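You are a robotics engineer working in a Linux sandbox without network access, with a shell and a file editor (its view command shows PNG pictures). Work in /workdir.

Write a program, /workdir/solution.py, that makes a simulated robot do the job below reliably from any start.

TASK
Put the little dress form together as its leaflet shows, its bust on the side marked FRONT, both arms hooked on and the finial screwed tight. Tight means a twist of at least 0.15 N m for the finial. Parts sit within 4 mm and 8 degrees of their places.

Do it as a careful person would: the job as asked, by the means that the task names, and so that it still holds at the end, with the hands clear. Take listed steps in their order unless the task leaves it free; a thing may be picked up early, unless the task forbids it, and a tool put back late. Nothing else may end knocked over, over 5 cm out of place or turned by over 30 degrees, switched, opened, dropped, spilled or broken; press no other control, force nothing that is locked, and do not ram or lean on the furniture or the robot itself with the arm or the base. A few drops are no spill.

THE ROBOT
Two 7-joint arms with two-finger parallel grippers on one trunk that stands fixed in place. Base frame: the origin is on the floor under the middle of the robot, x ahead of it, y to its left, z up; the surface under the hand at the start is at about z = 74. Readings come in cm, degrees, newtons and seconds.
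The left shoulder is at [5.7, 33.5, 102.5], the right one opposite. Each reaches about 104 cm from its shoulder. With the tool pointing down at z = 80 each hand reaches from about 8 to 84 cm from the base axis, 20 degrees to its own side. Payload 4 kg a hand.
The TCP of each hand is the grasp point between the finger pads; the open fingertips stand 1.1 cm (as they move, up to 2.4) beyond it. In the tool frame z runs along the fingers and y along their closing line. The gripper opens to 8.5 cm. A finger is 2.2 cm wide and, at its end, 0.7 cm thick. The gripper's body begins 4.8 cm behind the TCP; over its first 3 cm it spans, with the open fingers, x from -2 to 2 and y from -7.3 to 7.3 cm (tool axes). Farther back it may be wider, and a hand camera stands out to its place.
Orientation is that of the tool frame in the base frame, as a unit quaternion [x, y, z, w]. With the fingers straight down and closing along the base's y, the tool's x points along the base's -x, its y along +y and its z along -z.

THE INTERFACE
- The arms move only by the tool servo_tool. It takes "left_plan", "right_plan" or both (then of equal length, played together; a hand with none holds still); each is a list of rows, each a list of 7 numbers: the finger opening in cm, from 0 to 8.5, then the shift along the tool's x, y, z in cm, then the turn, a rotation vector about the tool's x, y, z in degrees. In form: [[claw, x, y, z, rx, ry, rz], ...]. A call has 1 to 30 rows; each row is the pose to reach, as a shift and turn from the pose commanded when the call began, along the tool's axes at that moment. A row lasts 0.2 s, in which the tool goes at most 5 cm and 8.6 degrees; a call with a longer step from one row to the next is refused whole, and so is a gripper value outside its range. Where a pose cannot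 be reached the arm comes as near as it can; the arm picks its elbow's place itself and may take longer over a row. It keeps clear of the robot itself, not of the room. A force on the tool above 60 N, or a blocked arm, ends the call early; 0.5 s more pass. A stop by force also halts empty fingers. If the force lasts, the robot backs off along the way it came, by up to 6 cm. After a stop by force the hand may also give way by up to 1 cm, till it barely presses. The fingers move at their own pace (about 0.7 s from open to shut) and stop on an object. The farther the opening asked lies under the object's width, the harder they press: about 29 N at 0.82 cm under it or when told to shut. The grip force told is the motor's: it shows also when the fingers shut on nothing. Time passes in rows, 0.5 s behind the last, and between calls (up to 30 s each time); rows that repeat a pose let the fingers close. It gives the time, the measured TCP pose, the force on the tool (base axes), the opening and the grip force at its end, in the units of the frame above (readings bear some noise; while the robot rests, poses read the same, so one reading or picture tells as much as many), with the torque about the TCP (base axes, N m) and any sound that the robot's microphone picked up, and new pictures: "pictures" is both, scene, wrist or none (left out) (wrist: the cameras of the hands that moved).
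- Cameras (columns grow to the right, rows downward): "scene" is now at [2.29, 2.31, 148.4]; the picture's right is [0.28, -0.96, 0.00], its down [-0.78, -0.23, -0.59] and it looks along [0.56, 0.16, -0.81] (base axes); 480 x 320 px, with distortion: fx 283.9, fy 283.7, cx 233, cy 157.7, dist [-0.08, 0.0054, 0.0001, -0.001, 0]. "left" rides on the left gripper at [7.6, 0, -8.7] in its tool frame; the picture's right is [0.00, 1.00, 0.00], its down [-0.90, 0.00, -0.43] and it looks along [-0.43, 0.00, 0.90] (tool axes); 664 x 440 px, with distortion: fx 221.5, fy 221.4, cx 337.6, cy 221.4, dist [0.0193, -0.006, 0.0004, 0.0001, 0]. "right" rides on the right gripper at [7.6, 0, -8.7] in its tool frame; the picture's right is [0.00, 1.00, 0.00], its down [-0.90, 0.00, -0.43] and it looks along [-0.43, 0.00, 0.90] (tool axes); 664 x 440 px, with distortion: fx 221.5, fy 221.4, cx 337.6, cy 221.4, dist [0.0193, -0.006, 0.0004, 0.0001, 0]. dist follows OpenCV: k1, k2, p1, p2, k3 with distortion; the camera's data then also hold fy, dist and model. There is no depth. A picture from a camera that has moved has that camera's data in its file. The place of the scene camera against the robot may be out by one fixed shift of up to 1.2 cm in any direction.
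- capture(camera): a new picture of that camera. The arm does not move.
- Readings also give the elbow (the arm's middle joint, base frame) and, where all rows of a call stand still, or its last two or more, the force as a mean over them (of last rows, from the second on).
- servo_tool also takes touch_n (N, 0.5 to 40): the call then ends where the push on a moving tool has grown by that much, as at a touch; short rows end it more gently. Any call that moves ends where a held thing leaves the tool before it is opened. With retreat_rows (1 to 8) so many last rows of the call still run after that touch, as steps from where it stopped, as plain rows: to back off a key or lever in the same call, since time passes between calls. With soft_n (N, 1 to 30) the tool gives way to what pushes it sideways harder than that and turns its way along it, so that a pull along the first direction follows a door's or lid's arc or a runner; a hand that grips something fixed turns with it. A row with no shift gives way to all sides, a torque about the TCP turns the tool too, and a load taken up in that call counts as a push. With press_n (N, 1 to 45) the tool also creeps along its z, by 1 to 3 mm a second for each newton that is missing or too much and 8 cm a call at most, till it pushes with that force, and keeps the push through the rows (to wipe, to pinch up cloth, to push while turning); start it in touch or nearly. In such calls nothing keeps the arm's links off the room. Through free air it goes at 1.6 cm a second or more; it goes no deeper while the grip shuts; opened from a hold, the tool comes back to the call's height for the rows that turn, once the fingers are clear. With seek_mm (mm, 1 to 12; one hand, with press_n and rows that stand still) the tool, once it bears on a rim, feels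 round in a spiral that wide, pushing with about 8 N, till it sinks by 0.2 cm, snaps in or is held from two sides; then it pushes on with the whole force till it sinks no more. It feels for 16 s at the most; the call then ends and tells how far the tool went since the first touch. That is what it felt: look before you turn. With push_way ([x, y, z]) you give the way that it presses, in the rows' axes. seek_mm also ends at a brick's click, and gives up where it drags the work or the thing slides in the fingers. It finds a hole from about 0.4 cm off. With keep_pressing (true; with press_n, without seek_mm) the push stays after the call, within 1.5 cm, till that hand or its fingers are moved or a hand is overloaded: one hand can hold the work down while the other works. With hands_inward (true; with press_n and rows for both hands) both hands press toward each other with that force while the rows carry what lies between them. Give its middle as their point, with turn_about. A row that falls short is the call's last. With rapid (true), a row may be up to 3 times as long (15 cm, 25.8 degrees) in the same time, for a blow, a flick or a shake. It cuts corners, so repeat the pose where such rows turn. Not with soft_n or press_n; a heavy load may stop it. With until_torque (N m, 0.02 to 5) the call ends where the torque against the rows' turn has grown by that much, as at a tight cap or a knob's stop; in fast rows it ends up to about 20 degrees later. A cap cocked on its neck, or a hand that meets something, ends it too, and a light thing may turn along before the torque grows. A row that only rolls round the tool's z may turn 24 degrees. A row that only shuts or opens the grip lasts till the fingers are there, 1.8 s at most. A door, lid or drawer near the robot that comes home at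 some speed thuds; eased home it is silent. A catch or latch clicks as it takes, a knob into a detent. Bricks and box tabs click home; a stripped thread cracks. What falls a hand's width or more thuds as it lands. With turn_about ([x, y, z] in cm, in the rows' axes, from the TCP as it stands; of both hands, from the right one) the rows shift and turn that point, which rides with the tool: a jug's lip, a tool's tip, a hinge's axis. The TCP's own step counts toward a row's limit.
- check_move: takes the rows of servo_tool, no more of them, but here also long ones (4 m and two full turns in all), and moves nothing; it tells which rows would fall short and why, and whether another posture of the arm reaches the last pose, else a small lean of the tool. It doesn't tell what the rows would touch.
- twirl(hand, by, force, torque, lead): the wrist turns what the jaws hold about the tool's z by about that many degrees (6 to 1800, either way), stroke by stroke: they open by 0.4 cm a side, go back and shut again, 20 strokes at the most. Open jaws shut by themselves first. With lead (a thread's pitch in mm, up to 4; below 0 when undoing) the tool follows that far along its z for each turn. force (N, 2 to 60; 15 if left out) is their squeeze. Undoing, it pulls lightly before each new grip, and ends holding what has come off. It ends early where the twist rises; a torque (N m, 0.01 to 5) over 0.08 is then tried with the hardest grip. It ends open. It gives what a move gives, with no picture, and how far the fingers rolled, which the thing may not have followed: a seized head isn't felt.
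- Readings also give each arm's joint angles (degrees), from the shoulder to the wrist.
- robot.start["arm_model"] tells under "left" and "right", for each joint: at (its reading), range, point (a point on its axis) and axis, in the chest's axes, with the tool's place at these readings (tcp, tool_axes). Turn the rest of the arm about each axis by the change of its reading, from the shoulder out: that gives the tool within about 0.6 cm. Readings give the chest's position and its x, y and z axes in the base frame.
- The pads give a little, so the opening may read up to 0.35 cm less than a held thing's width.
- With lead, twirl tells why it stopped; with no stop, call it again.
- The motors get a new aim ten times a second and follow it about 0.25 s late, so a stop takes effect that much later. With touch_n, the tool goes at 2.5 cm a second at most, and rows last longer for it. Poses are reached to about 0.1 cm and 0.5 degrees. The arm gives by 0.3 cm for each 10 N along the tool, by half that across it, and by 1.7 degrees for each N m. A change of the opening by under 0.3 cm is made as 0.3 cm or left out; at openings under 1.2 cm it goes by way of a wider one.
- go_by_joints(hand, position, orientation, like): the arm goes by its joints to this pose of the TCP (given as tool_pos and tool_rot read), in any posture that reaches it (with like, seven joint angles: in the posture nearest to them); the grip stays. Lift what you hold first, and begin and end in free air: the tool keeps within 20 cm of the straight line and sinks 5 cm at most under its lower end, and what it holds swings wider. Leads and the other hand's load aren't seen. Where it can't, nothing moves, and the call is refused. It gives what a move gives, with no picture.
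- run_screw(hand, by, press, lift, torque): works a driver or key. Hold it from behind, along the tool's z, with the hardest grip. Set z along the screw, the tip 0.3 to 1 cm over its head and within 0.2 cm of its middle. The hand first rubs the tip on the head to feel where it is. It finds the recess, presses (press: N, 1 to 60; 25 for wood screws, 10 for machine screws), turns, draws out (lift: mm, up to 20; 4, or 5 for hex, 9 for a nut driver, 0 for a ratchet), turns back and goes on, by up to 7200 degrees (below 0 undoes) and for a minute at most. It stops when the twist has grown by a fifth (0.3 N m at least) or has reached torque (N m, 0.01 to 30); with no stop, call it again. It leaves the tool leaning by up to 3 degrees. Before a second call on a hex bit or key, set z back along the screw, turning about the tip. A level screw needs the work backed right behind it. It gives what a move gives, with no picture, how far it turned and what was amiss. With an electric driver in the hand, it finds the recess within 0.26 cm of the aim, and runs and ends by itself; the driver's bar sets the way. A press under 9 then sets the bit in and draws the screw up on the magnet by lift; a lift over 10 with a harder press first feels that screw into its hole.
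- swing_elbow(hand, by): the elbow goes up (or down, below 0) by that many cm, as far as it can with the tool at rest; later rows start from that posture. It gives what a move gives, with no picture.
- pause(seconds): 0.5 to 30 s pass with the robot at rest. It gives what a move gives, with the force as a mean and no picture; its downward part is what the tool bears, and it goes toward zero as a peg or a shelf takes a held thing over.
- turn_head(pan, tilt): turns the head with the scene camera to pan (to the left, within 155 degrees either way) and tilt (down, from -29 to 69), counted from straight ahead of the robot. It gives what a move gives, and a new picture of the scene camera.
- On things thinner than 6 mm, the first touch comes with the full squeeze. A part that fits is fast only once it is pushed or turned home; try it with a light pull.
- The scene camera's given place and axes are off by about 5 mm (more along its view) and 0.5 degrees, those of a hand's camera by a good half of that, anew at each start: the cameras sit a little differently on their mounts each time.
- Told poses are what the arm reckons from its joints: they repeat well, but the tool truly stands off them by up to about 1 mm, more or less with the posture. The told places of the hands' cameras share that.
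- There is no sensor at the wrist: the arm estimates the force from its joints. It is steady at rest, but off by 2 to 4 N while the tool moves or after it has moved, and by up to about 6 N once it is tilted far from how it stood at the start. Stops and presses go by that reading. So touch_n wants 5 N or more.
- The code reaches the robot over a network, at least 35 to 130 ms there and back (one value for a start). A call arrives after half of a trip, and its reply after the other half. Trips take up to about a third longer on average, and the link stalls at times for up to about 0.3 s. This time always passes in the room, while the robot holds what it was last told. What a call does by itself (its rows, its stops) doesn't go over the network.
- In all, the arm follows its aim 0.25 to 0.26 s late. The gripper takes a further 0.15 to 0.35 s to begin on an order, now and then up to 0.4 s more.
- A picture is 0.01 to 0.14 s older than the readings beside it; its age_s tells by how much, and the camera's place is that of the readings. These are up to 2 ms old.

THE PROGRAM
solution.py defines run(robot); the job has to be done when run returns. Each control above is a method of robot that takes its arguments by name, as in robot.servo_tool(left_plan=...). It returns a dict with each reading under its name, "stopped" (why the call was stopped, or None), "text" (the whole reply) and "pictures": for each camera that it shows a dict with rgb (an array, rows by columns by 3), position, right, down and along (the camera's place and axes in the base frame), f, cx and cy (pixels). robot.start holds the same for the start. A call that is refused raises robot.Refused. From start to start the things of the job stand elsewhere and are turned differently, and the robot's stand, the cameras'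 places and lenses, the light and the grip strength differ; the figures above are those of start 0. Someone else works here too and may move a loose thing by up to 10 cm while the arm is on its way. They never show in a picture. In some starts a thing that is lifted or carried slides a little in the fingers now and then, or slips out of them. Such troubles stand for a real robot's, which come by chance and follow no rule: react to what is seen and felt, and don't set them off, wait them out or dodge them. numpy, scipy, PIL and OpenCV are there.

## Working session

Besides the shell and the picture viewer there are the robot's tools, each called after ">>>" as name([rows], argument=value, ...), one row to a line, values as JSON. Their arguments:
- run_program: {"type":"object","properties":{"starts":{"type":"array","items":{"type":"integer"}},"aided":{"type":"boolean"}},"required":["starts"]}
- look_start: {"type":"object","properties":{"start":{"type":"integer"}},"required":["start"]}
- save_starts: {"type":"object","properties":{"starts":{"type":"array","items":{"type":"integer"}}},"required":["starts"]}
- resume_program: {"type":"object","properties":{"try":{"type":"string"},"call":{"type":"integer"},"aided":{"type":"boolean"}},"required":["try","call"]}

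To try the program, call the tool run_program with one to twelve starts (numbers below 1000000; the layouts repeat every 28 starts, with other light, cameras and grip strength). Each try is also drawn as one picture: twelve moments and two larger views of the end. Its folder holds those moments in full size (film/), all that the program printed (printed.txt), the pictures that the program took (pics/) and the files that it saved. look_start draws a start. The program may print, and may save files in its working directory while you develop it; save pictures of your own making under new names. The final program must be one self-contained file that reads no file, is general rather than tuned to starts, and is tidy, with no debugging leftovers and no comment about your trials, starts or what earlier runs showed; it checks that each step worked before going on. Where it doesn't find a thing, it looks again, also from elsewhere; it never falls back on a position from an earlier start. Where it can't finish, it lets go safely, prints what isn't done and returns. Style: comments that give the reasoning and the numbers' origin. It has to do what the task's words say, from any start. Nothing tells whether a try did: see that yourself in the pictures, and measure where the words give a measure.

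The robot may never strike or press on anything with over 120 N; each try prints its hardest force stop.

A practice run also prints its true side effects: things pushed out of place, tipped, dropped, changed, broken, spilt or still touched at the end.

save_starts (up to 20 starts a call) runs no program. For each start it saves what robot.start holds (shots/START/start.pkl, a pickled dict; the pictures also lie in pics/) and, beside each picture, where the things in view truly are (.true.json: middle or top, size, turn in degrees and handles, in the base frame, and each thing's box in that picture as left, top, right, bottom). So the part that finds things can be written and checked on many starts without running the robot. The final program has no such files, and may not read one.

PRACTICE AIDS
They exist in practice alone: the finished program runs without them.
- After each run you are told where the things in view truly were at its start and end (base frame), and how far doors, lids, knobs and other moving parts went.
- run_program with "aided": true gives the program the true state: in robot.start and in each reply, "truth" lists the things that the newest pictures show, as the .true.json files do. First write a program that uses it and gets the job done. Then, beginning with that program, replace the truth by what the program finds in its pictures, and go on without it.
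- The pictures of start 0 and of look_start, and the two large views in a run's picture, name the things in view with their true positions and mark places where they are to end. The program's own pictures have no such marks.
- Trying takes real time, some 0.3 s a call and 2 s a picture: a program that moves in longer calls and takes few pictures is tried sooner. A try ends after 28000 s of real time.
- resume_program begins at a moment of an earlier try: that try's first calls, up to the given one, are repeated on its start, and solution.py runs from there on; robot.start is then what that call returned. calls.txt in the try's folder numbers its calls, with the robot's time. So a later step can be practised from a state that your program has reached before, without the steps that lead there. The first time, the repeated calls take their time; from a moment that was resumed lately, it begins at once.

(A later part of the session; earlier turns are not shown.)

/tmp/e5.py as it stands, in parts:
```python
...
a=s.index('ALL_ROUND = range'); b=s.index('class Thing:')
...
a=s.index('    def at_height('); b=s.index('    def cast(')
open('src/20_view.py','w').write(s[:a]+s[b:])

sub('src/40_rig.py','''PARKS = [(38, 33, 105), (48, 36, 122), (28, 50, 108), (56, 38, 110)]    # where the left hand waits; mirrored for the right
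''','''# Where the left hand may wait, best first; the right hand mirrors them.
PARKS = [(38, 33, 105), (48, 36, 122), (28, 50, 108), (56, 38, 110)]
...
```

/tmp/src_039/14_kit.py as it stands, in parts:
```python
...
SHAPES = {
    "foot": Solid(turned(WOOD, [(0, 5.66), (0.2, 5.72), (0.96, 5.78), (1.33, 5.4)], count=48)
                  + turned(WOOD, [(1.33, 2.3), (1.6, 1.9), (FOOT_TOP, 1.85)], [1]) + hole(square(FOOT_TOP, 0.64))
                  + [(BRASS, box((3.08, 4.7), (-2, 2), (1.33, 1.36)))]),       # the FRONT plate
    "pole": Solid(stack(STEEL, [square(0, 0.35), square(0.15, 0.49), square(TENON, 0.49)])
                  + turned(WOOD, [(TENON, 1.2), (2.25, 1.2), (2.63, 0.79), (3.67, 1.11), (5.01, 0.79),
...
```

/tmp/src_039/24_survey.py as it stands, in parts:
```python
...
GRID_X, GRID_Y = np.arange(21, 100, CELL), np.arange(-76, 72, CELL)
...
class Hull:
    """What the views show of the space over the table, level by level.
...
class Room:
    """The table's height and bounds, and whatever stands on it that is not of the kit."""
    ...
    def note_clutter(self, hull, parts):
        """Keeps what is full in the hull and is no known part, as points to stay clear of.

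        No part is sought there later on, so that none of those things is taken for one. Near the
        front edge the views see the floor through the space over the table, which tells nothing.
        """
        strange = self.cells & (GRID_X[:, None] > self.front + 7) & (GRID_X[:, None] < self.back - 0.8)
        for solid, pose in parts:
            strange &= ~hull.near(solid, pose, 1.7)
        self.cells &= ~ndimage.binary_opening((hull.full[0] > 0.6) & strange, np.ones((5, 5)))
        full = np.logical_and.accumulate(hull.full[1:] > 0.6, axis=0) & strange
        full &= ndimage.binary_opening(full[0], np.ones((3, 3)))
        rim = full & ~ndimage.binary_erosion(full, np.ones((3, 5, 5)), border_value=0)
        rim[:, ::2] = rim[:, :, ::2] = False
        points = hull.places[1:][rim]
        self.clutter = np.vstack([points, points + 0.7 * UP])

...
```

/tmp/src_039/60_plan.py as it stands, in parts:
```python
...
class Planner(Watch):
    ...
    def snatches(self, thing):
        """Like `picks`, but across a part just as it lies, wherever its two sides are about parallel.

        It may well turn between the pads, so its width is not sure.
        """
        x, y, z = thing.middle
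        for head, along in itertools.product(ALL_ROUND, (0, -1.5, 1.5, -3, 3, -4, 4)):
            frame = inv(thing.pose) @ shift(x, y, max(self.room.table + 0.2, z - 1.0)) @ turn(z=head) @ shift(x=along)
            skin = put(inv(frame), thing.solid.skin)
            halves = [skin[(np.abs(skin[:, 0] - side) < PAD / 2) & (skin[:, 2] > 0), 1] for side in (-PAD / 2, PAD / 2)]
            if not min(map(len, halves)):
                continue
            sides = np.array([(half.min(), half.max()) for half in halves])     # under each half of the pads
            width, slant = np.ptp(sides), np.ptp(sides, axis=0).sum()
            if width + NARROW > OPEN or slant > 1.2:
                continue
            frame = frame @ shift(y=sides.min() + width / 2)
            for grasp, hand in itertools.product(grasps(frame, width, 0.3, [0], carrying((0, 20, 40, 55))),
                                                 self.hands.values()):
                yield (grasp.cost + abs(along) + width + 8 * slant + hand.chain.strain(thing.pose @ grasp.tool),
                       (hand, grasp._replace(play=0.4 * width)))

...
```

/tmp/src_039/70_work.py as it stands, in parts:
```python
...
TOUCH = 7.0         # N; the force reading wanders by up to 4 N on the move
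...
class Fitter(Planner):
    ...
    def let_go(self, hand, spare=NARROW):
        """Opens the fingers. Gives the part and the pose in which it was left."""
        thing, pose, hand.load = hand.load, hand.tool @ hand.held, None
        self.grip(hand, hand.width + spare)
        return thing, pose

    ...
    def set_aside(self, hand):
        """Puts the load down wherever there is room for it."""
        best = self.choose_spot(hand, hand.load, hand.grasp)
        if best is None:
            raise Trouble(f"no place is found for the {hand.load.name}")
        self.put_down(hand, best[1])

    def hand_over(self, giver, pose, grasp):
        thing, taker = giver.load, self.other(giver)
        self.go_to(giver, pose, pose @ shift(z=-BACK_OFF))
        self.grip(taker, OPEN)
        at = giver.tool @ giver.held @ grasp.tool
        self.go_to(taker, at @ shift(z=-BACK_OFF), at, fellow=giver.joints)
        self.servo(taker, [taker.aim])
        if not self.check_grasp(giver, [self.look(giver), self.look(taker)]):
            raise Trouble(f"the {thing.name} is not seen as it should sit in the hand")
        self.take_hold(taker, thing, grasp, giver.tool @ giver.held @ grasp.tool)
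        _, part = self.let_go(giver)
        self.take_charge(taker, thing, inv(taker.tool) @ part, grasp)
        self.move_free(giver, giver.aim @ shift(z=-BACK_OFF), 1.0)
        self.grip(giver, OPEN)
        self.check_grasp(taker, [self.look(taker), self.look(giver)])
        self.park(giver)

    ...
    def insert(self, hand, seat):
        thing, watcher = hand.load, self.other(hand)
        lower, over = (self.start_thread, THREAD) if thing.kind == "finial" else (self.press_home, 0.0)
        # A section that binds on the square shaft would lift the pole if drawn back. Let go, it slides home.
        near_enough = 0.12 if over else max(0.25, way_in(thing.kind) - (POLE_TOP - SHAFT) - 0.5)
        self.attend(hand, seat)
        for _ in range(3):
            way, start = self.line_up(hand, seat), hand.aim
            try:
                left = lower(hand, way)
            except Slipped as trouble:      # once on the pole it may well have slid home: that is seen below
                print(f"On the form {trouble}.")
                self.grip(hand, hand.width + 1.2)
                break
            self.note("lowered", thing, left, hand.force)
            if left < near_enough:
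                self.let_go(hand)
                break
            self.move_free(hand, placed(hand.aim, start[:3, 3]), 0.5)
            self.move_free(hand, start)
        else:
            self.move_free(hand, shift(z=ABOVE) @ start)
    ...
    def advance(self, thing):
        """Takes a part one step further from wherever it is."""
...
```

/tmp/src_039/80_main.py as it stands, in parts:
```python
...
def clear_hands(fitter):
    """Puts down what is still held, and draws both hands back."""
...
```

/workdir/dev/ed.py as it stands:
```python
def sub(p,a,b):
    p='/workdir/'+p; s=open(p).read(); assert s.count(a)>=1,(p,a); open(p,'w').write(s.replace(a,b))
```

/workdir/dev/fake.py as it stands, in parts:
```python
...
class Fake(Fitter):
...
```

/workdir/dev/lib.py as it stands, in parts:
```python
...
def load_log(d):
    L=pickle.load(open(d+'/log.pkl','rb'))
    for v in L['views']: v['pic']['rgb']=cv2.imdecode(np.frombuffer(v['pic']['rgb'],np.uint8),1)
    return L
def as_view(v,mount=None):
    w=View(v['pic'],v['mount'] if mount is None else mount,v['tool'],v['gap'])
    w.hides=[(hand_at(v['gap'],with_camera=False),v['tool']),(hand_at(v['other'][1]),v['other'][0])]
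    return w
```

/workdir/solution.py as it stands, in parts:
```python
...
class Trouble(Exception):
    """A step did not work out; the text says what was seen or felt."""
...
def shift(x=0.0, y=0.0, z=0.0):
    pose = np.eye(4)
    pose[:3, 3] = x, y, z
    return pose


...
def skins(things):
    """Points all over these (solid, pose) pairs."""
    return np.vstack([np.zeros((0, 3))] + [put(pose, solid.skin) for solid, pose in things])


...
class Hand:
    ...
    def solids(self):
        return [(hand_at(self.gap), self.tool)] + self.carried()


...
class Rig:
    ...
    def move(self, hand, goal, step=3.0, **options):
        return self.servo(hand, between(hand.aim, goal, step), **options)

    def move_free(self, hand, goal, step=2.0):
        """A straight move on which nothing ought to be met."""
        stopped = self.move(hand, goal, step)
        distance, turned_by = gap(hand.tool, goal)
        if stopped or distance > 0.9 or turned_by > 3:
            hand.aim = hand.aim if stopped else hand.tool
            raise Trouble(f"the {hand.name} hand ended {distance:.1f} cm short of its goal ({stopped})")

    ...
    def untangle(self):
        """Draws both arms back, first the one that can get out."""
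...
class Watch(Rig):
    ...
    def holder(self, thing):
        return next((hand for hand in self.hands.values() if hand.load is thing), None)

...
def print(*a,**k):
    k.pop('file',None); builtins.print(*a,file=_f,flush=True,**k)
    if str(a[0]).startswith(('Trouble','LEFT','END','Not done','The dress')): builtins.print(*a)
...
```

```bash
cd /workdir; python3 - <<'P'
exec(open('dev/ed.py').read())
sub('src/60_plan.py','play=0.4 * width','play=0.2 + 0.4 * width')
sub('src/24_survey.py','''        self.cells &= ~ndimage.binary_opening((hull.full[0] > 0.6) & strange, np.ones((5, 5)))
''','''        large = ndimage.binary_opening(ndimage.binary_fill_holes((hull.full[0] > 0.6) & strange), np.ones((5, 5)))
        self.cells &= ~ndimage.binary_dilation(large, iterations=2)
''')
P
cat > /tmp/f2.py <<'P'
import sys; A=sys.argv[1:]; sys.argv=sys.argv[:1]
exec(open('dev/lib.py').read())
ims=[]
for n in eval(A[0]):
    L=load_log(f'runs/039_start{n}')
    S=L['states'][min(L['states'])]
    vs=[as_view(v,S['hands'][v['hand']]['mount']) for v in L['views'][:10]]
    hull=Hull(vs,74.0); r=Room(hull)
    known=[(SHAPES[k.split()[0]],p) for k,(p,_) in S['things'].items() if p is not None]
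    r.note_clutter(hull,known)
    im=np.zeros((len(GRID_X),len(GRID_Y),3),np.uint8); im[...,2]=hull.full[0]*255; im[...,1]=r.cells*120
    ims.append(cv2.resize(im[::-1,::-1],None,fx=1.6,fy=1.6,interpolation=0))
cv2.imwrite('pics/see.png',np.vstack([np.hstack(ims[k:k+2]) for k in range(0,len(ims),2)]))
P
python3 /tmp/f2.py "(296,298,299,300,303,307)"
```

```text
(no output)
```

View /workdir/pics/see.png

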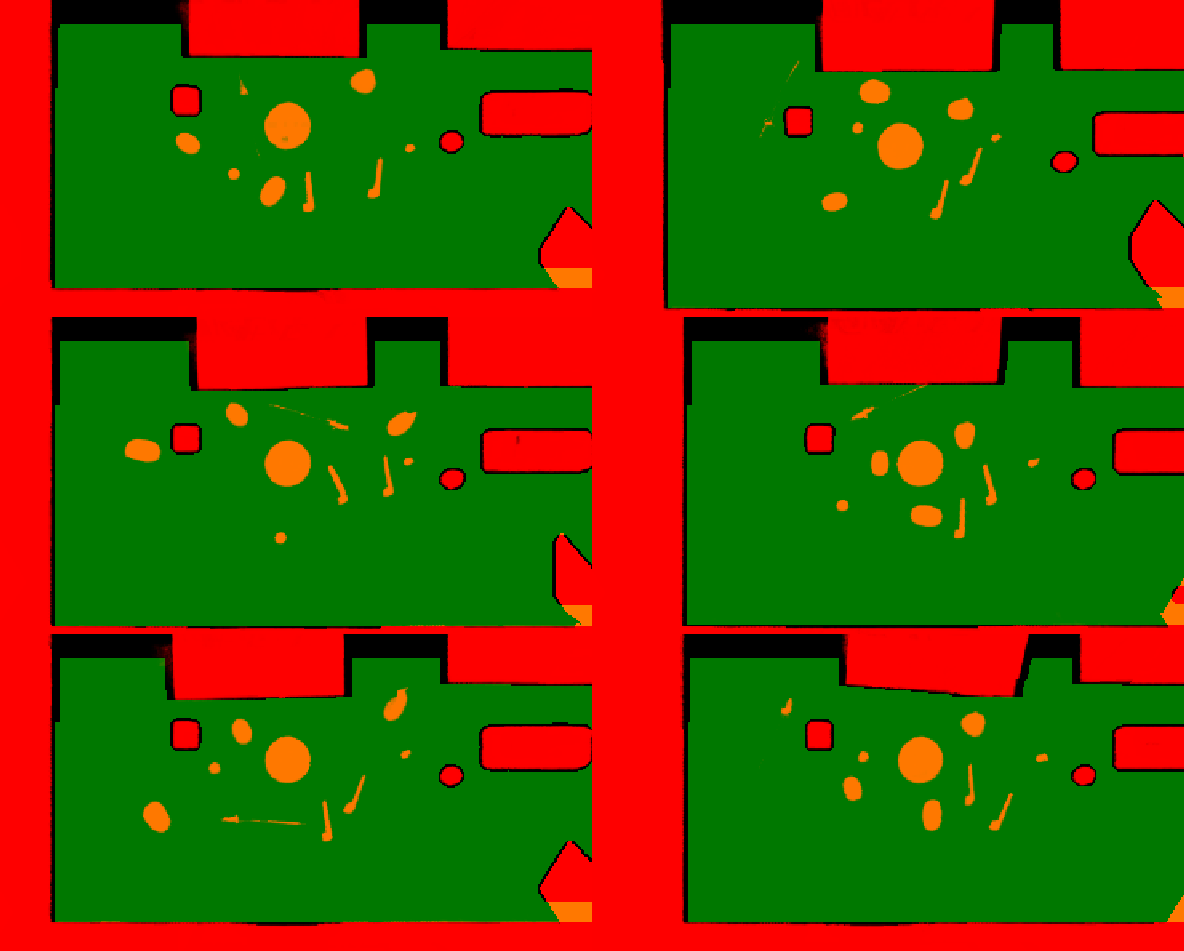

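```bash
cd /workdir; ./mkfinal.sh; wc -l solution.py; awk 'length>120{print FNR}' solution.py; python3 -m pyflakes solution.py 2>&1 | head; grep -n -i "trial\|start [0-9]\|run [0-9]\|earlier run\|debug\|open(\|pickle\|truth\|TODO" solution.py; grep -n "print(" solution.py; cat src/10_solid.py src/12_hand.py src/20_view.py | grep -n "#\|\"\"\"" | cut -c1-140; sed -n 1,94p src/22_fit.py | grep -n "#\|\"\"\""; grep -n "#\|\"\"\"" src/30_chain.py; cp solution.py /tmp/final_v2.py; rm -rf /tmp/src_v2; cp -r src /tmp/src_v2
```

```text
2348 solution.py
python3.13: No module named pyflakes
1481:                print(f"A viewpoint is left out: {trouble}.")
1485:            print(f"A hand is not drawn back: {trouble}.")
2154:                print(f"On the form {trouble}.")
2315:            print(f"Trouble: {trouble}.")
2337:            print(f"Trouble in clearing the hands: {trouble}.")
2345:        print(f"Trouble: {trouble}.")
2348:    print(f"Not done: {', '.join(left)}." if left else "The dress form is together, and its finial is tight.")
1:# ---------------------------------------------------------------- shapes
7:    """A thing made of convex pieces, each given as (material, corner points)."""
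21:        """A lower bound of each point's distance from it (below 0: inside), `far` at the most."""
33:        """How far along each unit ray it is first met (inf: never), and in which material."""
52:        """Points all over its surface: 0.4 cm apart on a part, 0.8 cm on anything larger."""
64:    """Points all over these (solid, pose) pairs."""
69:    """Those points that lie within a margin of the box round some others."""
77:    """Corners of a box, from the two ends along each axis."""
82:    """A level circle or superellipse."""
93:    """Pieces through a row of rings, cut at `breaks`, where the outline bends inwards."""
99:    """A body of revolution, from its (height, radius) pairs."""
104:    """The dark mouth of a hole, as a film on the face that it is in."""
108:# ---------------------------------------------------------------- the hand
110:PAD = 1.1       # half a finger's width
115:    """How far the tips stand beyond the TCP: they swing on 5.7 cm links, from 1.1 (open) to 2.4."""
127:    """The hand in its tool frame, as measured in side views taken by the other hand."""
150:# ---------------------------------------------------------------- pictures
152:# Colours as (least, most) of log red/green, log blue/green and log green, each taken against the
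153:# table's colour in the same picture, which cancels exposure and colour cast. Read off close-ups.
155:    [(0.13, 0.27), (-0.16, 0.05), (-0.8, 0.6)],     # fabric
156:    [(0.27, 1.2), (-0.35, 0.2), (-2.5, -0.15)],     # dark wood
157:    [(0.1, 0.9), (-3.0, -0.35), (-1.5, 0.6)],       # brass
158:    [(0.08, 0.22), (0.04, 0.25), (-1.0, 0.9)],      # steel
159:    [(-0.5, 1.0), (-1.0, 0.6), (-5.0, -0.8)],       # a hole
160:    [(-0.2, 0.3), (-0.2, 0.35), (-5.0, -0.7)],      # the black fingers
161:    [(-0.06, 0.035), (-0.07, 0.06), (-1.1, 0.5)],   # the table, lit or in shade
166:    """How much colours, divided by the table's, look like a material (0 to 1)."""
177:    """The colour of the table: the middle one of the greenest large part of a picture."""
185:    """One picture, with the camera's data. `mount` is the shared correction of its camera."""
197:        self.drift = np.zeros(6)    # a correction for this one picture: the arm is told to 1 mm only
198:        self.hides = []             # (solid, pose) of the hands, which may stand in front
205:        """Pixels of points on the plane one unit before the lens (OpenCV's lens model)."""
220:        """Pixels of points of the base frame, and which of them are in the picture."""
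232:        """Depth, material and index of the first of `things` on each sight line."""
248:    """The points of a solid's outline that the view ought to show as edges.
251:    """
268:        t = t * seen[a[e], 2] / (t * seen[a[e], 2] + (1 - t) * seen[b[e], 2])    # undo the perspective
276:    # An edge shows if its own material lies inside it, and something else, farther off, outside.
286:    # If a section's top is seen as a mere sliver, its far edge is easily mistaken for its near one.
292:# Brightness edges also come from shadows, so the two colour differences count three times as much.
297:    """How far out along its normal each outline point's edge is seen (px), and how clearly (0 to 1)."""
303:    # In a lamp's glare the varnish looks like steel.
1:# ---------------------------------------------------------------- fitting shapes to pictures
4:    """A solid whose pose is sought near `pose`.
9:    """
22:EDGE_NOISE = 2.0    # px; far above the true scatter, since neighbouring points err together
23:MOUNT_SLACK = np.array([0.3, 0.3, 0.5, 0.35, 0.35, 0.35])   # how far off a hand's camera may be told
24:DRIFT_SLACK = np.array([0.12, 0.12, 0.12, 0.1, 0.1, 0.1])   # and how far one arm from the other
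28:    """Outline points in the base frame, their misses and weights, and the miss per cm of shift."""
40:    """The same for the finger pads of the hand that took the picture. Only the rest of that hand can hide them."""
47:    """The change of the misses with a shift along and a turn about the axes of `frame`."""
53:    """Moves the fits, and these mounts and drifts, till the outlines lie on the pictures' edges.
57:    """
83:        for width in np.geomspace(reach, max(0.6, 0.22 * reach), 6):      # ever harder on stray edges
1:# ---------------------------------------------------------------- the arms' joints
4:    """The kinematics of one arm, from robot.start["arm_model"]."""
18:        """For rows of joint angles: the tool's poses, and the joints' points and axes."""
30:        """Joint angles that reach a pose with the least motion from each seed, as the arm does."""
35:            error = np.c_[goal[:3, 3] - poses[:, :3, 3], 30 * turning]      # a radian weighs as 30 cm
46:        """A quick guess of how awkward a pose is, from the wrist's place; inf if out of reach.
49:        """
58:        """Postures that reach a pose with the elbow up and the wrist bent the usual way, best first."""
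78:        """The postures along a row of poses, or None if a joint runs out on the way."""
89:    """Poses along the straight way to a goal, at most `step` cm and `twist` degrees apart."""
96:    """The first pose, and those along the straight ways on through all the others."""
```

```bash
cd /workdir; grep -l Traceback runs/03[3-9]*/dev.txt runs/03[3-9]*/printed.txt 2>/dev/null; python3 - <<'P'
exec(open('dev/ed.py').read())
sub('src/70_work.py','''    def hand_over(self, giver, pose, grasp):
''','''    def give_up(self, hand):
        """The last resort: lowers the load where it is till it touches something, and lets go."""
        up, height = hand.aim, skins(hand.solids())[:, 2].min() - self.room.table
        self.move(hand, shift(z=-height) @ up, 0.5, touch_n=TOUCH)
        self.let_go(hand)
        self.move_free(hand, up, 1.0)

    def hand_over(self, giver, pose, grasp):
''')
sub('src/80_main.py','''    for _ in range(3):
        fitter.dead_ends.clear()
        try:
            for hand in fitter.hands.values():
                if hand.load:
                    fitter.untangle()
                    fitter.set_aside(hand)
''','''    for attempt in range(4):
        fitter.dead_ends.clear()
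        try:
            for hand in fitter.hands.values():
                if hand.load and attempt == 3:
                    fitter.give_up(hand)
                elif hand.load:
                    fitter.untangle()
                    fitter.set_aside(hand)
''')
P
./mkfinal.sh; python3 - <<'P'
import ast,collections,re
s=open('/workdir/solution.py').read(); t=ast.parse(s)
defs=[n.name for n in ast.walk(t) if isinstance(n,(ast.FunctionDef,ast.ClassDef))]
defs+=[x.id for n in t.body if isinstance(n,ast.Assign) for tg in n.targets for x in ast.walk(tg) if isinstance(x,ast.Name)]
defs+=[(a.asname or a.name) for n in t.body if isinstance(n,(ast.Import,ast.ImportFrom)) for a in n.names]
print([d for d in set(defs) if len(re.findall(r'\b'+d+r'\b',s))<2])
P
cat > /tmp/t.py <<'P'
import sys; sys.argv=sys.argv[:1]
exec(open('dev/fake.py').read())
w=Fake(3,0); th=w.things['pole']; w.advance(th); print(w.holder(th).name)
def no(hand): raise Trouble('no place')
w.set_aside=no; clear_hands(w); print([(h.load,h.tool[:3,3]) for h in w.hands.values()])
P
python3 /tmp/t.py | grep -v "park\|go_to"; cp solution.py /tmp/final_v2.py; rm -rf /tmp/src_v2; cp -r src /tmp/src_v2
```

```text
[]
== state 3: pole
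[3 t=11 cpu=1] pick pole left G(w1.0 c0.0 True)
left
Trouble in clearing the hands: no place.
Trouble in clearing the hands: no place.
Trouble in clearing the hands: no place.
[(None, array([ 38.,  33., 105.])), (None, array([ 38., -33., 105.]))]
```

>>> run_program(starts=[420,421,422,423,424,425,426,427,428,429,430,431], aided=false)

```text
start 420: the program ran to its end; ended at 1150 s after 490 calls; force stops 0; side effects: none; picture: runs/040_start420/film.png
truly, at the start (base frame, cm): square pole middle [48.0, 4.9, 75.3], turned -44.0 degrees; hip section middle [43.8, 30.6, 76.3], turned -64.0 degrees; waist section middle [67.2, 13.1, 75.3], turned 179.0 degrees; bust section middle [74.8, 2.1, 78.0], turned 100.0 degrees; padded arm middle [52.3, -12.3, 74.7], turned -65.0 degrees; padded arm middle [63.2, -24.4, 74.7], turned -85.0 degrees; neck cap middle [74.0, 17.1, 74.5], turned -73.0 degrees; finial middle [75.1, -25.7, 75.4], turned -146.0 degrees; pole holder middle [69.5, 25.0, 75.1], turned -90.0 degrees; dress form foot middle [63.5, 0.0, 75.3], turned -90.0 degrees; broken gear middle [59.5, -40.5, 74.6], turned -90.0 degrees; crank middle [66.5, -54.2, 81.7], turned -90.0 degrees
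truly, at the end (base frame, cm): square pole middle [63.5, 0.0, 86.4], turned -4.0 degrees; hip section middle [63.5, 0.0, 83.3], turned -94.0 degrees; waist section middle [63.5, 0.0, 86.9], turned 86.0 degrees; bust section middle [63.3, 0.0, 92.2], turned -94.0 degrees; padded arm middle [63.2, -4.6, 89.5], turned -94.0 degrees; padded arm middle [63.8, 4.6, 89.5], turned 86.0 degrees; neck cap middle [63.4, 0.0, 96.7], turned -62.0 degrees; finial middle [63.5, 0.0, 98.6], turned -155.0 degrees; broken gear middle [59.5, -40.5, 74.6], turned -90.0 degrees; crank middle [66.5, -54.2, 81.7], turned -90.0 degrees; pole holder middle [69.5, 25.0, 75.1], turned -90.0 degrees
The dress form is together, and its finial is tight.

start 421: the program ran to its end; ended at 1238 s after 523 calls; force stops 0; side effects: none; picture: runs/040_start421/film.png
truly, at the start (base frame, cm): square pole middle [63.4, 26.2, 75.3], turned 158.0 degrees; hip section middle [40.7, 13.4, 76.3], turned -117.0 degrees; waist section middle [52.1, 15.9, 75.3], turned -20.0 degrees; bust section middle [72.5, -14.0, 78.0], turned 97.0 degrees; padded arm middle [50.2, -10.5, 74.7], turned -93.0 degrees; padded arm middle [45.0, -16.7, 74.7], turned -89.0 degrees; neck cap middle [52.0, 7.3, 74.5], turned 171.0 degrees; finial middle [66.6, -26.6, 75.4], turned -173.0 degrees; pole holder middle [67.4, 24.2, 75.1], turned -122.0 degrees; dress form foot middle [63.5, 0.0, 75.3], turned -90.0 degrees
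truly, at the end (base frame, cm): square pole middle [63.5, 0.0, 86.4], turned -3.0 degrees; hip section middle [63.5, 0.0, 83.3], turned 87.0 degrees; waist section middle [63.5, 0.0, 86.9], turned 87.0 degrees; bust section middle [63.3, 0.0, 92.2], turned -94.0 degrees; padded arm middle [63.3, -4.7, 89.5], turned -94.0 degrees; padded arm middle [63.8, 4.6, 89.5], turned 86.0 degrees; neck cap middle [63.6, 0.0, 96.7], turned -149.0 degrees; finial middle [63.5, 0.0, 98.6], turned -175.0 degrees; broken gear middle [59.5, -40.5, 74.6], turned -90.0 degrees; crank middle [66.5, -54.2, 81.7], turned -90.0 degrees; pole holder middle [67.4, 24.2, 75.1], turned -122.0 degrees
The dress form is together, and its finial is tight.

start 422: the program ran to its end; ended at 1247 s after 534 calls; force stops 0; side effects: none; picture: runs/040_start422/film.png
truly, at the start (base frame, cm): square pole middle [71.7, 5.7, 75.3], turned -112.0 degrees; hip section middle [57.5, 8.8, 76.3], turned 75.0 degrees; waist section middle [68.0, 26.2, 75.3], turned -54.0 degrees; bust section middle [77.5, -28.0, 78.0], turned 118.0 degrees; padded arm middle [58.8, -22.5, 74.7], turned -90.0 degrees; padded arm middle [65.0, -31.7, 74.7], turned -102.0 degrees; neck cap middle [59.1, -4.4, 74.5], turned 158.0 degrees; finial middle [63.8, -37.5, 75.4], turned -81.0 degrees; pole holder middle [74.5, 15.0, 75.1], turned -90.0 degrees; dress form foot middle [68.5, -10.0, 75.3], turned -90.0 degrees
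truly, at the end (base frame, cm): square pole middle [68.5, -10.0, 86.4], turned -5.0 degrees; hip section middle [68.5, -10.0, 83.3], turned 85.0 degrees; waist section middle [68.5, -10.0, 86.9], turned 85.0 degrees; bust section middle [68.3, -10.0, 92.2], turned -95.0 degrees; padded arm middle [69.0, -5.4, 89.5], turned 85.0 degrees; padded arm middle [68.2, -14.6, 89.5], turned -95.0 degrees; neck cap middle [68.6, -10.0, 96.7], turned 168.0 degrees; finial middle [68.5, -10.1, 98.6], turned -104.0 degrees; broken gear middle [64.5, -50.5, 74.6], turned -90.0 degrees
The dress form is together, and its finial is tight.

start 423: the program ran to its end; ended at 1083 s after 476 calls; force stops 0; side effects: none; picture: runs/040_start423/film.png
truly, at the start (base frame, cm): square pole middle [60.6, 28.5, 75.3], turned 1.0 degrees; hip section middle [74.1, 10.8, 76.3], turned -92.0 degrees; waist section middle [48.9, 14.6, 75.3], turned 175.0 degrees; bust section middle [75.9, -28.1, 78.0], turned -66.0 degrees; padded arm middle [52.6, -9.0, 74.7], turned -87.0 degrees; padded arm middle [55.6, -18.4, 74.7], turned -89.0 degrees; neck cap middle [72.8, -7.0, 74.5], turned 91.0 degrees; finial middle [71.9, -14.6, 75.4], turned -154.0 degrees; broken gear middle [59.5, -35.5, 74.6], turned -90.0 degrees; dress form foot middle [63.5, 5.0, 75.3], turned -90.0 degrees; pole holder middle [69.5, 30.0, 75.1], turned -90.0 degrees; crank middle [66.5, -49.2, 81.7], turned -90.0 degrees; drive gear middle [66.5, -50.5, 78.3], turned -90.0 degrees; bridge plate middle [66.5, -54.1, 77.6], turned -90.0 degrees
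truly, at the end (base frame, cm): square pole middle [63.5, 5.0, 86.4], turned 87.0 degrees; hip section middle [63.6, 5.0, 83.3], turned -91.0 degrees; waist section middle [63.6, 5.0, 86.9], turned -93.0 degrees; bust section middle [63.3, 5.0, 92.2], turned -93.0 degrees; padded arm middle [63.3, 0.3, 89.5], turned -93.0 degrees; padded arm middle [63.8, 9.6, 89.5], turned 87.0 degrees; neck cap middle [63.5, 4.9, 96.7], turned 88.0 degrees; finial middle [63.5, 5.0, 98.6], turned -153.0 degrees; broken gear middle [59.5, -35.5, 74.6], turned -90.0 degrees; crank middle [66.5, -49.2, 81.7], turned -90.0 degrees; pole holder middle [69.5, 30.0, 75.1], turned -90.0 degrees; drive gear middle [66.5, -50.5, 78.3], turned -90.0 degrees; winding cone middle [66.5, -59.3, 84.4], turned -90.0 degrees; thumb nut middle [66.5, -55.3, 78.7], turned -90.0 degrees; bridge plate middle [66.5, -54.1, 77.6], turned -90.0 degrees
The dress form is together, and its finial is tight.

start 424: the program ran to its end; ended at 1268 s after 535 calls; force stops 0; side effects: none; picture: runs/040_start424/film.png
truly, at the start (base frame, cm): square pole middle [57.3, 16.8, 75.3], turned 80.0 degrees; hip section middle [81.1, 9.3, 76.3], turned -46.0 degrees; waist section middle [57.8, 4.0, 75.3], turned -81.0 degrees; bust section middle [60.5, -34.9, 78.0], turned -153.0 degrees; padded arm middle [54.6, -15.5, 74.7], turned -112.0 degrees; padded arm middle [68.0, -18.8, 74.7], turned -59.0 degrees; neck cap middle [56.9, -6.3, 74.5], turned 17.0 degrees; finial middle [78.1, -25.1, 75.4], turned -45.0 degrees; dress form foot middle [68.5, -5.0, 75.3], turned -90.0 degrees; pole holder middle [74.5, 20.0, 75.1], turned -90.0 degrees; broken gear middle [64.5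, -45.5, 74.6], turned -90.0 degrees
truly, at the end (base frame, cm): square pole middle [68.5, -5.0, 86.4], turned -3.0 degrees; hip section middle [68.5, -5.0, 83.3], turned 86.0 degrees; waist section middle [68.5, -5.0, 86.9], turned -93.0 degrees; bust section middle [68.3, -5.0, 92.2], turned -94.0 degrees; padded arm middle [68.8, -0.4, 89.5], turned 86.0 degrees; padded arm middle [68.2, -9.6, 89.5], turned -94.0 degrees; neck cap middle [68.6, -5.0, 96.7], turned 41.0 degrees; finial middle [68.5, -5.0, 98.6], turned -47.0 degrees; broken gear middle [64.5, -45.5, 74.6], turned -90.0 degrees
The dress form is together, and its finial is tight.

start 425: the program ran to its end; ended at 1108 s after 482 calls; force stops 0; side effects: none; picture: runs/040_start425/film.png
truly, at the start (base frame, cm): square pole middle [67.7, 37.6, 75.3], turned 140.0 degrees; hip section middle [58.7, 15.6, 76.3], turned -93.0 degrees; waist section middle [82.2, 29.5, 75.3], turned 47.0 degrees; bust section middle [74.8, -19.9, 78.0], turned -125.0 degrees; padded arm middle [47.9, 0.0, 74.7], turned -92.0 degrees; padded arm middle [61.1, -11.2, 74.7], turned -81.0 degrees; neck cap middle [41.3, 19.0, 74.5], turned 46.0 degrees; finial middle [65.4, -19.8, 75.4], turned 174.0 degrees; dress form foot middle [63.5, 0.0, 75.3], turned -90.0 degrees; pole holder middle [69.5, 25.0, 75.1], turned -90.0 degrees
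truly, at the end (base frame, cm): square pole middle [63.5, 0.0, 86.4], turned 87.0 degrees; hip section middle [63.5, 0.0, 83.3], turned -93.0 degrees; waist section middle [63.6, 0.0, 86.9], turned -94.0 degrees; bust section middle [63.3, 0.0, 92.2], turned -93.0 degrees; padded arm middle [63.3, -4.7, 89.5], turned -93.0 degrees; padded arm middle [63.9, 4.6, 89.5], turned 87.0 degrees; neck cap middle [63.6, 0.0, 96.7], turned 87.0 degrees; finial middle [63.6, 0.0, 98.6], turned 163.0 degrees; broken gear middle [59.5, -40.5, 74.6], turned -90.0 degrees; crank middle [66.5, -54.2, 81.7], turned -90.0 degrees; pole holder middle [69.5, 25.0, 75.1], turned -90.0 degrees
The dress form is together, and its finial is tight.

start 426: the program ran to its end; ended at 1275 s after 577 calls; force stops 0; side effects: none; picture: runs/040_start426/film.png
truly, at the start (base frame, cm): square pole middle [72.7, 25.3, 75.3], turned 53.0 degrees; hip section middle [45.0, 12.6, 76.3], turned 172.0 degrees; waist section middle [46.4, -11.9, 75.3], turned -48.0 degrees; bust section middle [76.0, -9.8, 78.0], turned 25.0 degrees; padded arm middle [49.8, -20.6, 74.7], turned -70.0 degrees; padded arm middle [66.5, -34.0, 74.7], turned -127.0 degrees; neck cap middle [53.4, 3.3, 74.5], turned -53.0 degrees; finial middle [69.6, -25.5, 75.4], turned -153.0 degrees; dress form foot middle [63.5, -10.0, 75.3], turned -90.0 degrees; pole holder middle [69.5, 15.0, 75.1], turned -90.0 degrees; broken gear middle [59.5, -50.5, 74.6], turned -90.0 degrees
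truly, at the end (base frame, cm): square pole middle [63.5, -10.0, 86.4], turned 177.0 degrees; hip section middle [63.6, -10.0, 83.3], turned -93.0 degrees; waist section middle [63.6, -10.0, 86.9], turned 87.0 degrees; bust section middle [63.3, -10.0, 92.2], turned -93.0 degrees; padded arm middle [63.3, -14.6, 89.5], turned -93.0 degrees; padded arm middle [63.8, -5.4, 89.5], turned 87.0 degrees; neck cap middle [63.6, -10.0, 96.7], turned -41.0 degrees; finial middle [63.5, -10.0, 98.6], turned 166.0 degrees; broken gear middle [59.5, -50.5, 74.6], turned -90.0 degrees
Trouble: no longer seen in place: finial.
The dress form is together, and its finial is tight.

start 427: the program ran to its end; ended at 1292 s after 584 calls; force stops 0; side effects: none; picture: runs/040_start427/film.png
truly, at the start (base frame, cm): square pole middle [36.7, 3.4, 75.3], turned -36.0 degrees; hip section middle [50.2, 21.4, 76.3], turned 155.0 degrees; waist section middle [60.4, 10.2, 75.3], turned -40.0 degrees; bust section middle [73.0, -34.3, 78.0], turned 105.0 degrees; padded arm middle [68.3, -21.9, 74.7], turned -61.0 degrees; padded arm middle [52.1, -31.5, 74.7], turned -95.0 degrees; neck cap middle [63.3, 0.5, 74.5], turned -144.0 degrees; finial middle [63.5, -40.5, 75.4], turned -25.0 degrees; dress form foot middle [63.5, -10.0, 75.3], turned -90.0 degrees; pole holder middle [69.5, 15.0, 75.1], turned -90.0 degrees; broken gear middle [59.5, -50.5, 74.6], turned -90.0 degrees
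truly, at the end (base frame, cm): square pole middle [63.5, -10.0, 86.4], turned -3.0 degrees; hip section middle [63.5, -10.0, 83.3], turned -92.0 degrees; waist section middle [63.5, -10.0, 86.9], turned -92.0 degrees; bust section middle [63.3, -10.0, 92.2], turned -93.0 degrees; padded arm middle [63.3, -14.6, 89.5], turned -93.0 degrees; padded arm middle [63.7, -5.4, 89.5], turned 87.0 degrees; neck cap middle [63.6, -10.0, 96.7], turned -119.0 degrees; finial middle [63.5, -10.0, 98.6], turned -63.0 degrees; broken gear middle [59.5, -50.5, 74.6], turned -90.0 degrees
Trouble: the cap has slipped out of the left hand.
Trouble: the fingers shut to 0.0 cm at the cap.
The dress form is together, and its finial is tight.

start 428: the program ran to its end; ended at 1346 s after 563 calls; force stops 0; side effects: none; picture: runs/040_start428/film.png
truly, at the start (base frame, cm): square pole middle [77.5, 21.9, 75.3], turned -178.0 degrees; hip section middle [50.5, 14.8, 76.3], turned 159.0 degrees; waist section middle [46.3, -12.6, 75.3], turned 133.0 degrees; bust section middle [75.2, -6.1, 78.0], turned 107.0 degrees; padded arm middle [57.2, -18.1, 74.7], turned -87.0 degrees; padded arm middle [48.4, -23.9, 74.7], turned -98.0 degrees; neck cap middle [64.3, 29.1, 74.5], turned 31.0 degrees; finial middle [65.8, -19.7, 75.4], turned 101.0 degrees; dress form foot middle [63.5, -5.0, 75.3], turned -90.0 degrees; pole holder middle [69.5, 20.0, 75.1], turned -90.0 degrees
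truly, at the end (base frame, cm): square pole middle [63.5, -5.0, 86.4], turned -3.0 degrees; hip section middle [63.5, -5.0, 83.3], turned -93.0 degrees; waist section middle [63.5, -5.0, 86.9], turned -93.0 degrees; bust section middle [63.3, -5.0, 92.2], turned -93.0 degrees; padded arm middle [63.8, -0.4, 89.5], turned 87.0 degrees; padded arm middle [63.3, -9.6, 89.5], turned -93.0 degrees; neck cap middle [63.5, -5.0, 96.7], turned -3.0 degrees; finial middle [63.5, -5.0, 98.6], turned 98.0 degrees; broken gear middle [59.5, -45.5, 74.6], turned -90.0 degrees
Trouble: the fingers shut to 0.0 cm at the finial.
The dress form is together, and its finial is tight.

start 429: the program ran to its end; ended at 1308 s after 539 calls; force stops 0; side effects: none; picture: runs/040_start429/film.png
truly, at the start (base frame, cm): square pole middle [73.4, 21.4, 75.3], turned -51.0 degrees; hip section middle [74.9, 4.1, 76.3], turned 145.0 degrees; waist section middle [63.7, 3.3, 75.3], turned 30.0 degrees; bust section middle [76.8, -21.8, 78.0], turned 3.0 degrees; padded arm middle [51.3, -11.4, 74.7], turned -121.0 degrees; padded arm middle [49.3, -21.5, 74.7], turned -70.0 degrees; neck cap middle [54.7, 7.9, 74.5], turned -159.0 degrees; finial middle [63.5, -36.4, 75.4], turned 40.0 degrees; dress form foot middle [68.5, -10.0, 75.3], turned -90.0 degrees; pole holder middle [74.5, 15.0, 75.1], turned -90.0 degrees; broken gear middle [64.5, -50.5, 74.6], turned -90.0 degrees
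truly, at the end (base frame, cm): square pole middle [68.5, -10.0, 86.4], turned 87.0 degrees; hip section middle [68.5, -10.0, 83.3], turned 86.0 degrees; waist section middle [68.5, -10.0, 86.9], turned 86.0 degrees; bust section middle [68.2, -10.0, 92.2], turned -94.0 degrees; padded arm middle [68.1, -14.7, 89.5], turned -94.0 degrees; padded arm middle [68.8, -5.4, 89.5], turned 86.0 degrees; neck cap middle [68.4, -10.0, 96.7], turned -134.0 degrees; finial middle [68.5, -10.0, 98.6], turned 32.0 degrees; broken gear middle [64.5, -50.5, 74.6], turned -90.0 degrees
Trouble: the pole has slipped out of the left hand.
The dress form is together, and its finial is tight.

start 430: the program ran to its end; ended at 1057 s after 466 calls; force stops 0; side effects: none; picture: runs/040_start430/film.png
truly, at the start (base frame, cm): square pole middle [61.8, 3.5, 75.3], turned -92.0 degrees; hip section middle [45.3, -13.1, 76.3], turned -134.0 degrees; waist section middle [53.3, 17.9, 75.3], turned -18.0 degrees; bust section middle [51.5, -37.7, 78.0], turned -177.0 degrees; padded arm middle [61.4, -23.9, 74.7], turned -83.0 degrees; padded arm middle [48.5, -22.8, 74.7], turned -79.0 degrees; neck cap middle [64.2, 24.2, 74.5], turned -21.0 degrees; finial middle [71.6, -32.6, 75.4], turned 150.0 degrees; pole holder middle [69.5, 15.0, 75.1], turned -90.0 degrees; dress form foot middle [63.5, -10.0, 75.3], turned -90.0 degrees
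truly, at the end (base frame, cm): square pole middle [63.5, -10.0, 86.4], turned -3.0 degrees; hip section middle [63.5, -10.0, 83.3], turned -93.0 degrees; waist section middle [63.5, -10.0, 86.9], turned 86.0 degrees; bust section middle [63.3, -10.0, 92.2], turned -93.0 degrees; padded arm middle [63.7, -5.4, 89.5], turned 87.0 degrees; padded arm middle [63.2, -14.6, 89.5], turned -93.0 degrees; neck cap middle [63.4, -10.0, 96.7], turned -85.0 degrees; finial middle [63.5, -10.0, 98.6], turned 134.0 degrees; broken gear middle [59.5, -50.5, 74.6], turned -90.0 degrees
The dress form is together, and its finial is tight.

start 431: the program ran to its end; ended at 1144 s after 496 calls; force stops 0; side effects: none; picture: runs/040_start431/film.png
truly, at the start (base frame, cm): square pole middle [75.0, 2.8, 75.7], turned -44.0 degrees; hip section middle [54.7, 18.4, 76.3], turned -93.0 degrees; waist section middle [56.7, 6.0, 75.3], turned -67.0 degrees; bust section middle [56.5, -7.1, 78.0], turned -111.0 degrees; padded arm middle [54.4, -18.1, 74.7], turned -63.0 degrees; padded arm middle [63.0, -30.2, 74.7], turned -93.0 degrees; neck cap middle [73.5, 21.8, 74.5], turned -35.0 degrees; finial middle [77.2, -29.0, 75.4], turned -152.0 degrees; pole holder middle [74.5, 15.0, 75.1], turned -90.0 degrees; dress form foot middle [68.5, -10.0, 75.3], turned -90.0 degrees; broken gear middle [64.5, -50.5, 74.6], turned -90.0 degrees
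truly, at the end (base frame, cm): square pole middle [68.5, -10.0, 86.4], turned 86.0 degrees; hip section middle [68.5, -10.0, 83.3], turned -95.0 degrees; waist section middle [68.5, -10.0, 86.9], turned -94.0 degrees; bust section middle [68.3, -9.9, 92.2], turned -95.0 degrees; padded arm middle [68.9, -5.3, 89.5], turned 85.0 degrees; padded arm middle [68.1, -14.6, 89.5], turned -95.0 degrees; neck cap middle [68.4, -10.0, 96.7], turned -6.0 degrees; finial middle [68.5, -10.0, 98.6], turned -178.0 degrees; broken gear middle [64.5, -50.5, 74.6], turned -90.0 degrees
The dress form is together, and its finial is tight.
```

View /workdir/runs/040_start428/film.png

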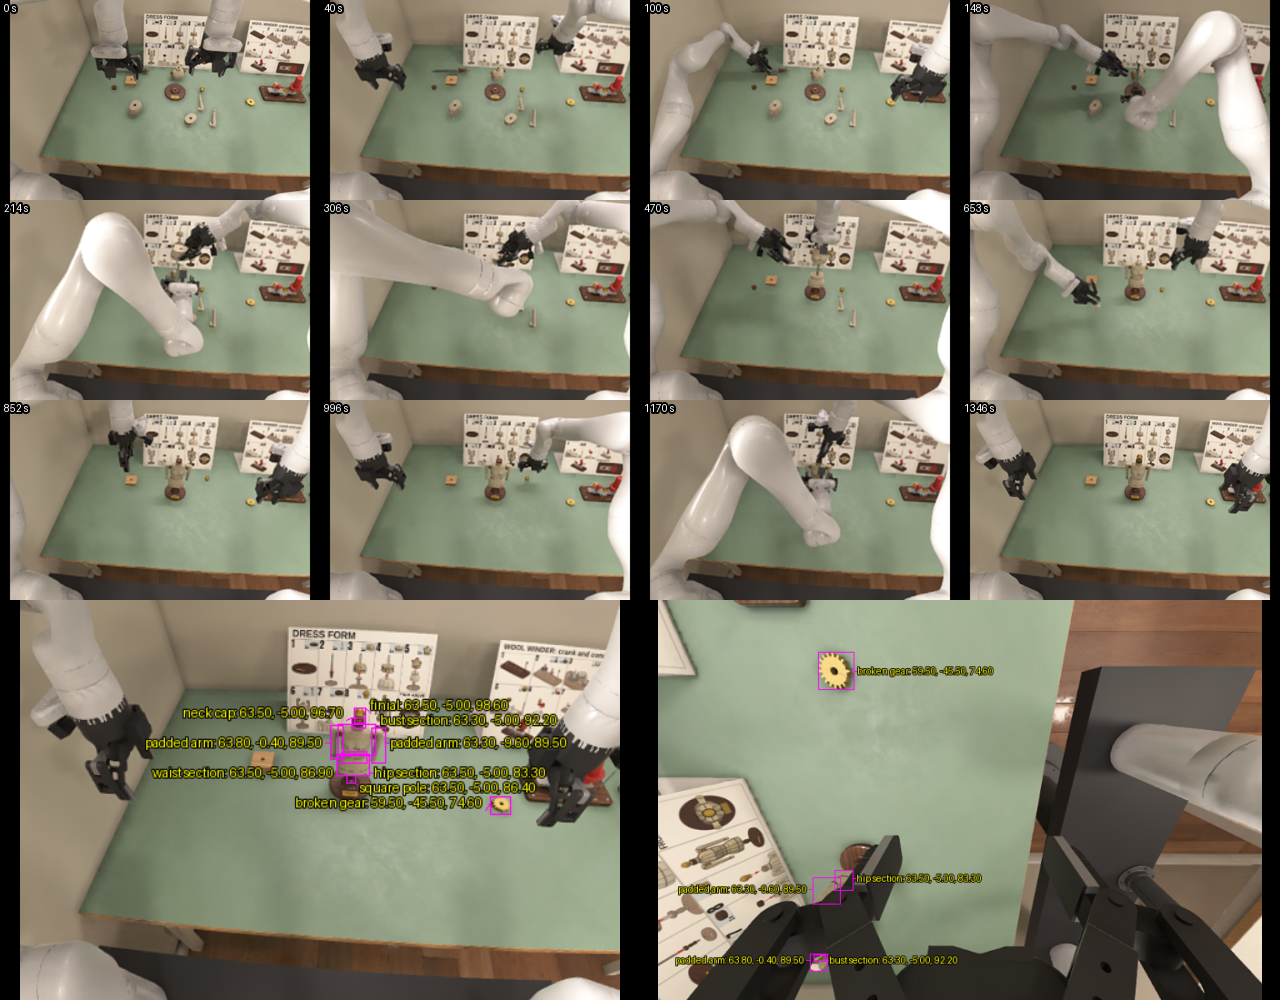

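```bash
cd /workdir; for r in 427 428; do echo == $r; ls runs/040_start$r/pics | grep png | tr '\n' ' ' | tail -c 900; echo; done; sed -n '1,3p' runs/040_start428/calls.txt | cut -c1-200; grep -c . runs/040_start428/calls.txt; grep -h -i "thud\|crack" runs/040_start4*/calls.txt | head
```

```text
== 427
eft.png 226_right.png 233_right.png 239_right.png 240_left.png 249_left.png 250_right.png 262_left.png 263_right.png 265_left.png 266_right.png 272_left.png 273_right.png 282_right.png 288_right.png 299_right.png 308_left.png 314_left.png 323_left.png 324_right.png 332_right.png 333_left.png 343_right.png 344_left.png 346_right.png 347_left.png 353_right.png 354_left.png 364_left.png 379_left.png 382_left.png 385_left.png 388_left.png 394_right.png 397_right.png 401_right.png 405_right.png 412_left.png 427_left.png 431_left.png 434_left.png 440_right.png 443_right.png 446_right.png 449_right.png 455_left.png 462_left.png 469_left.png 470_right.png 472_left.png 473_right.png 480_left.png 481_right.png 488_right.png 494_right.png 503_right.png 504_left.png 506_right.png 507_left.png 510_right.png 511_left.png 516_right.png 517_left.png 526_left.png 527_right.png 634_left.png 635_right.png 
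== 428
t.png 213_right.png 223_right.png 224_left.png 226_right.png 227_left.png 236_right.png 237_left.png 245_right.png 251_right.png 259_right.png 260_left.png 268_left.png 269_right.png 281_left.png 282_right.png 284_left.png 285_right.png 292_left.png 293_right.png 305_left.png 312_left.png 323_left.png 324_right.png 332_right.png 333_left.png 347_right.png 348_left.png 350_right.png 351_left.png 357_right.png 358_left.png 368_left.png 374_left.png 385_left.png 386_right.png 388_left.png 389_right.png 397_left.png 398_right.png 405_right.png 420_left.png 423_left.png 426_left.png 430_left.png 436_right.png 439_right.png 442_right.png 446_right.png 454_right.png 460_right.png 464_right.png 467_right.png 475_right.png 481_right.png 488_right.png 489_left.png 491_right.png 492_left.png 495_right.png 496_left.png 500_right.png 501_left.png 510_left.png 511_right.png 613_left.png 614_right.png 
1 3.0 s servo_tool
2 8.1 s go_by_joints
3 9.2 s servo_tool
563
```

```bash
cd /workdir && cmp solution.py /tmp/final_v2.py && echo same && python3 -m py_compile solution.py && echo compiles && wc -l solution.py && grep -nE "open\(|truth|pickle|imwrite|np\.load|\.save\(" solution.py | head
```

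```text
same
compiles
2357 solution.py
```

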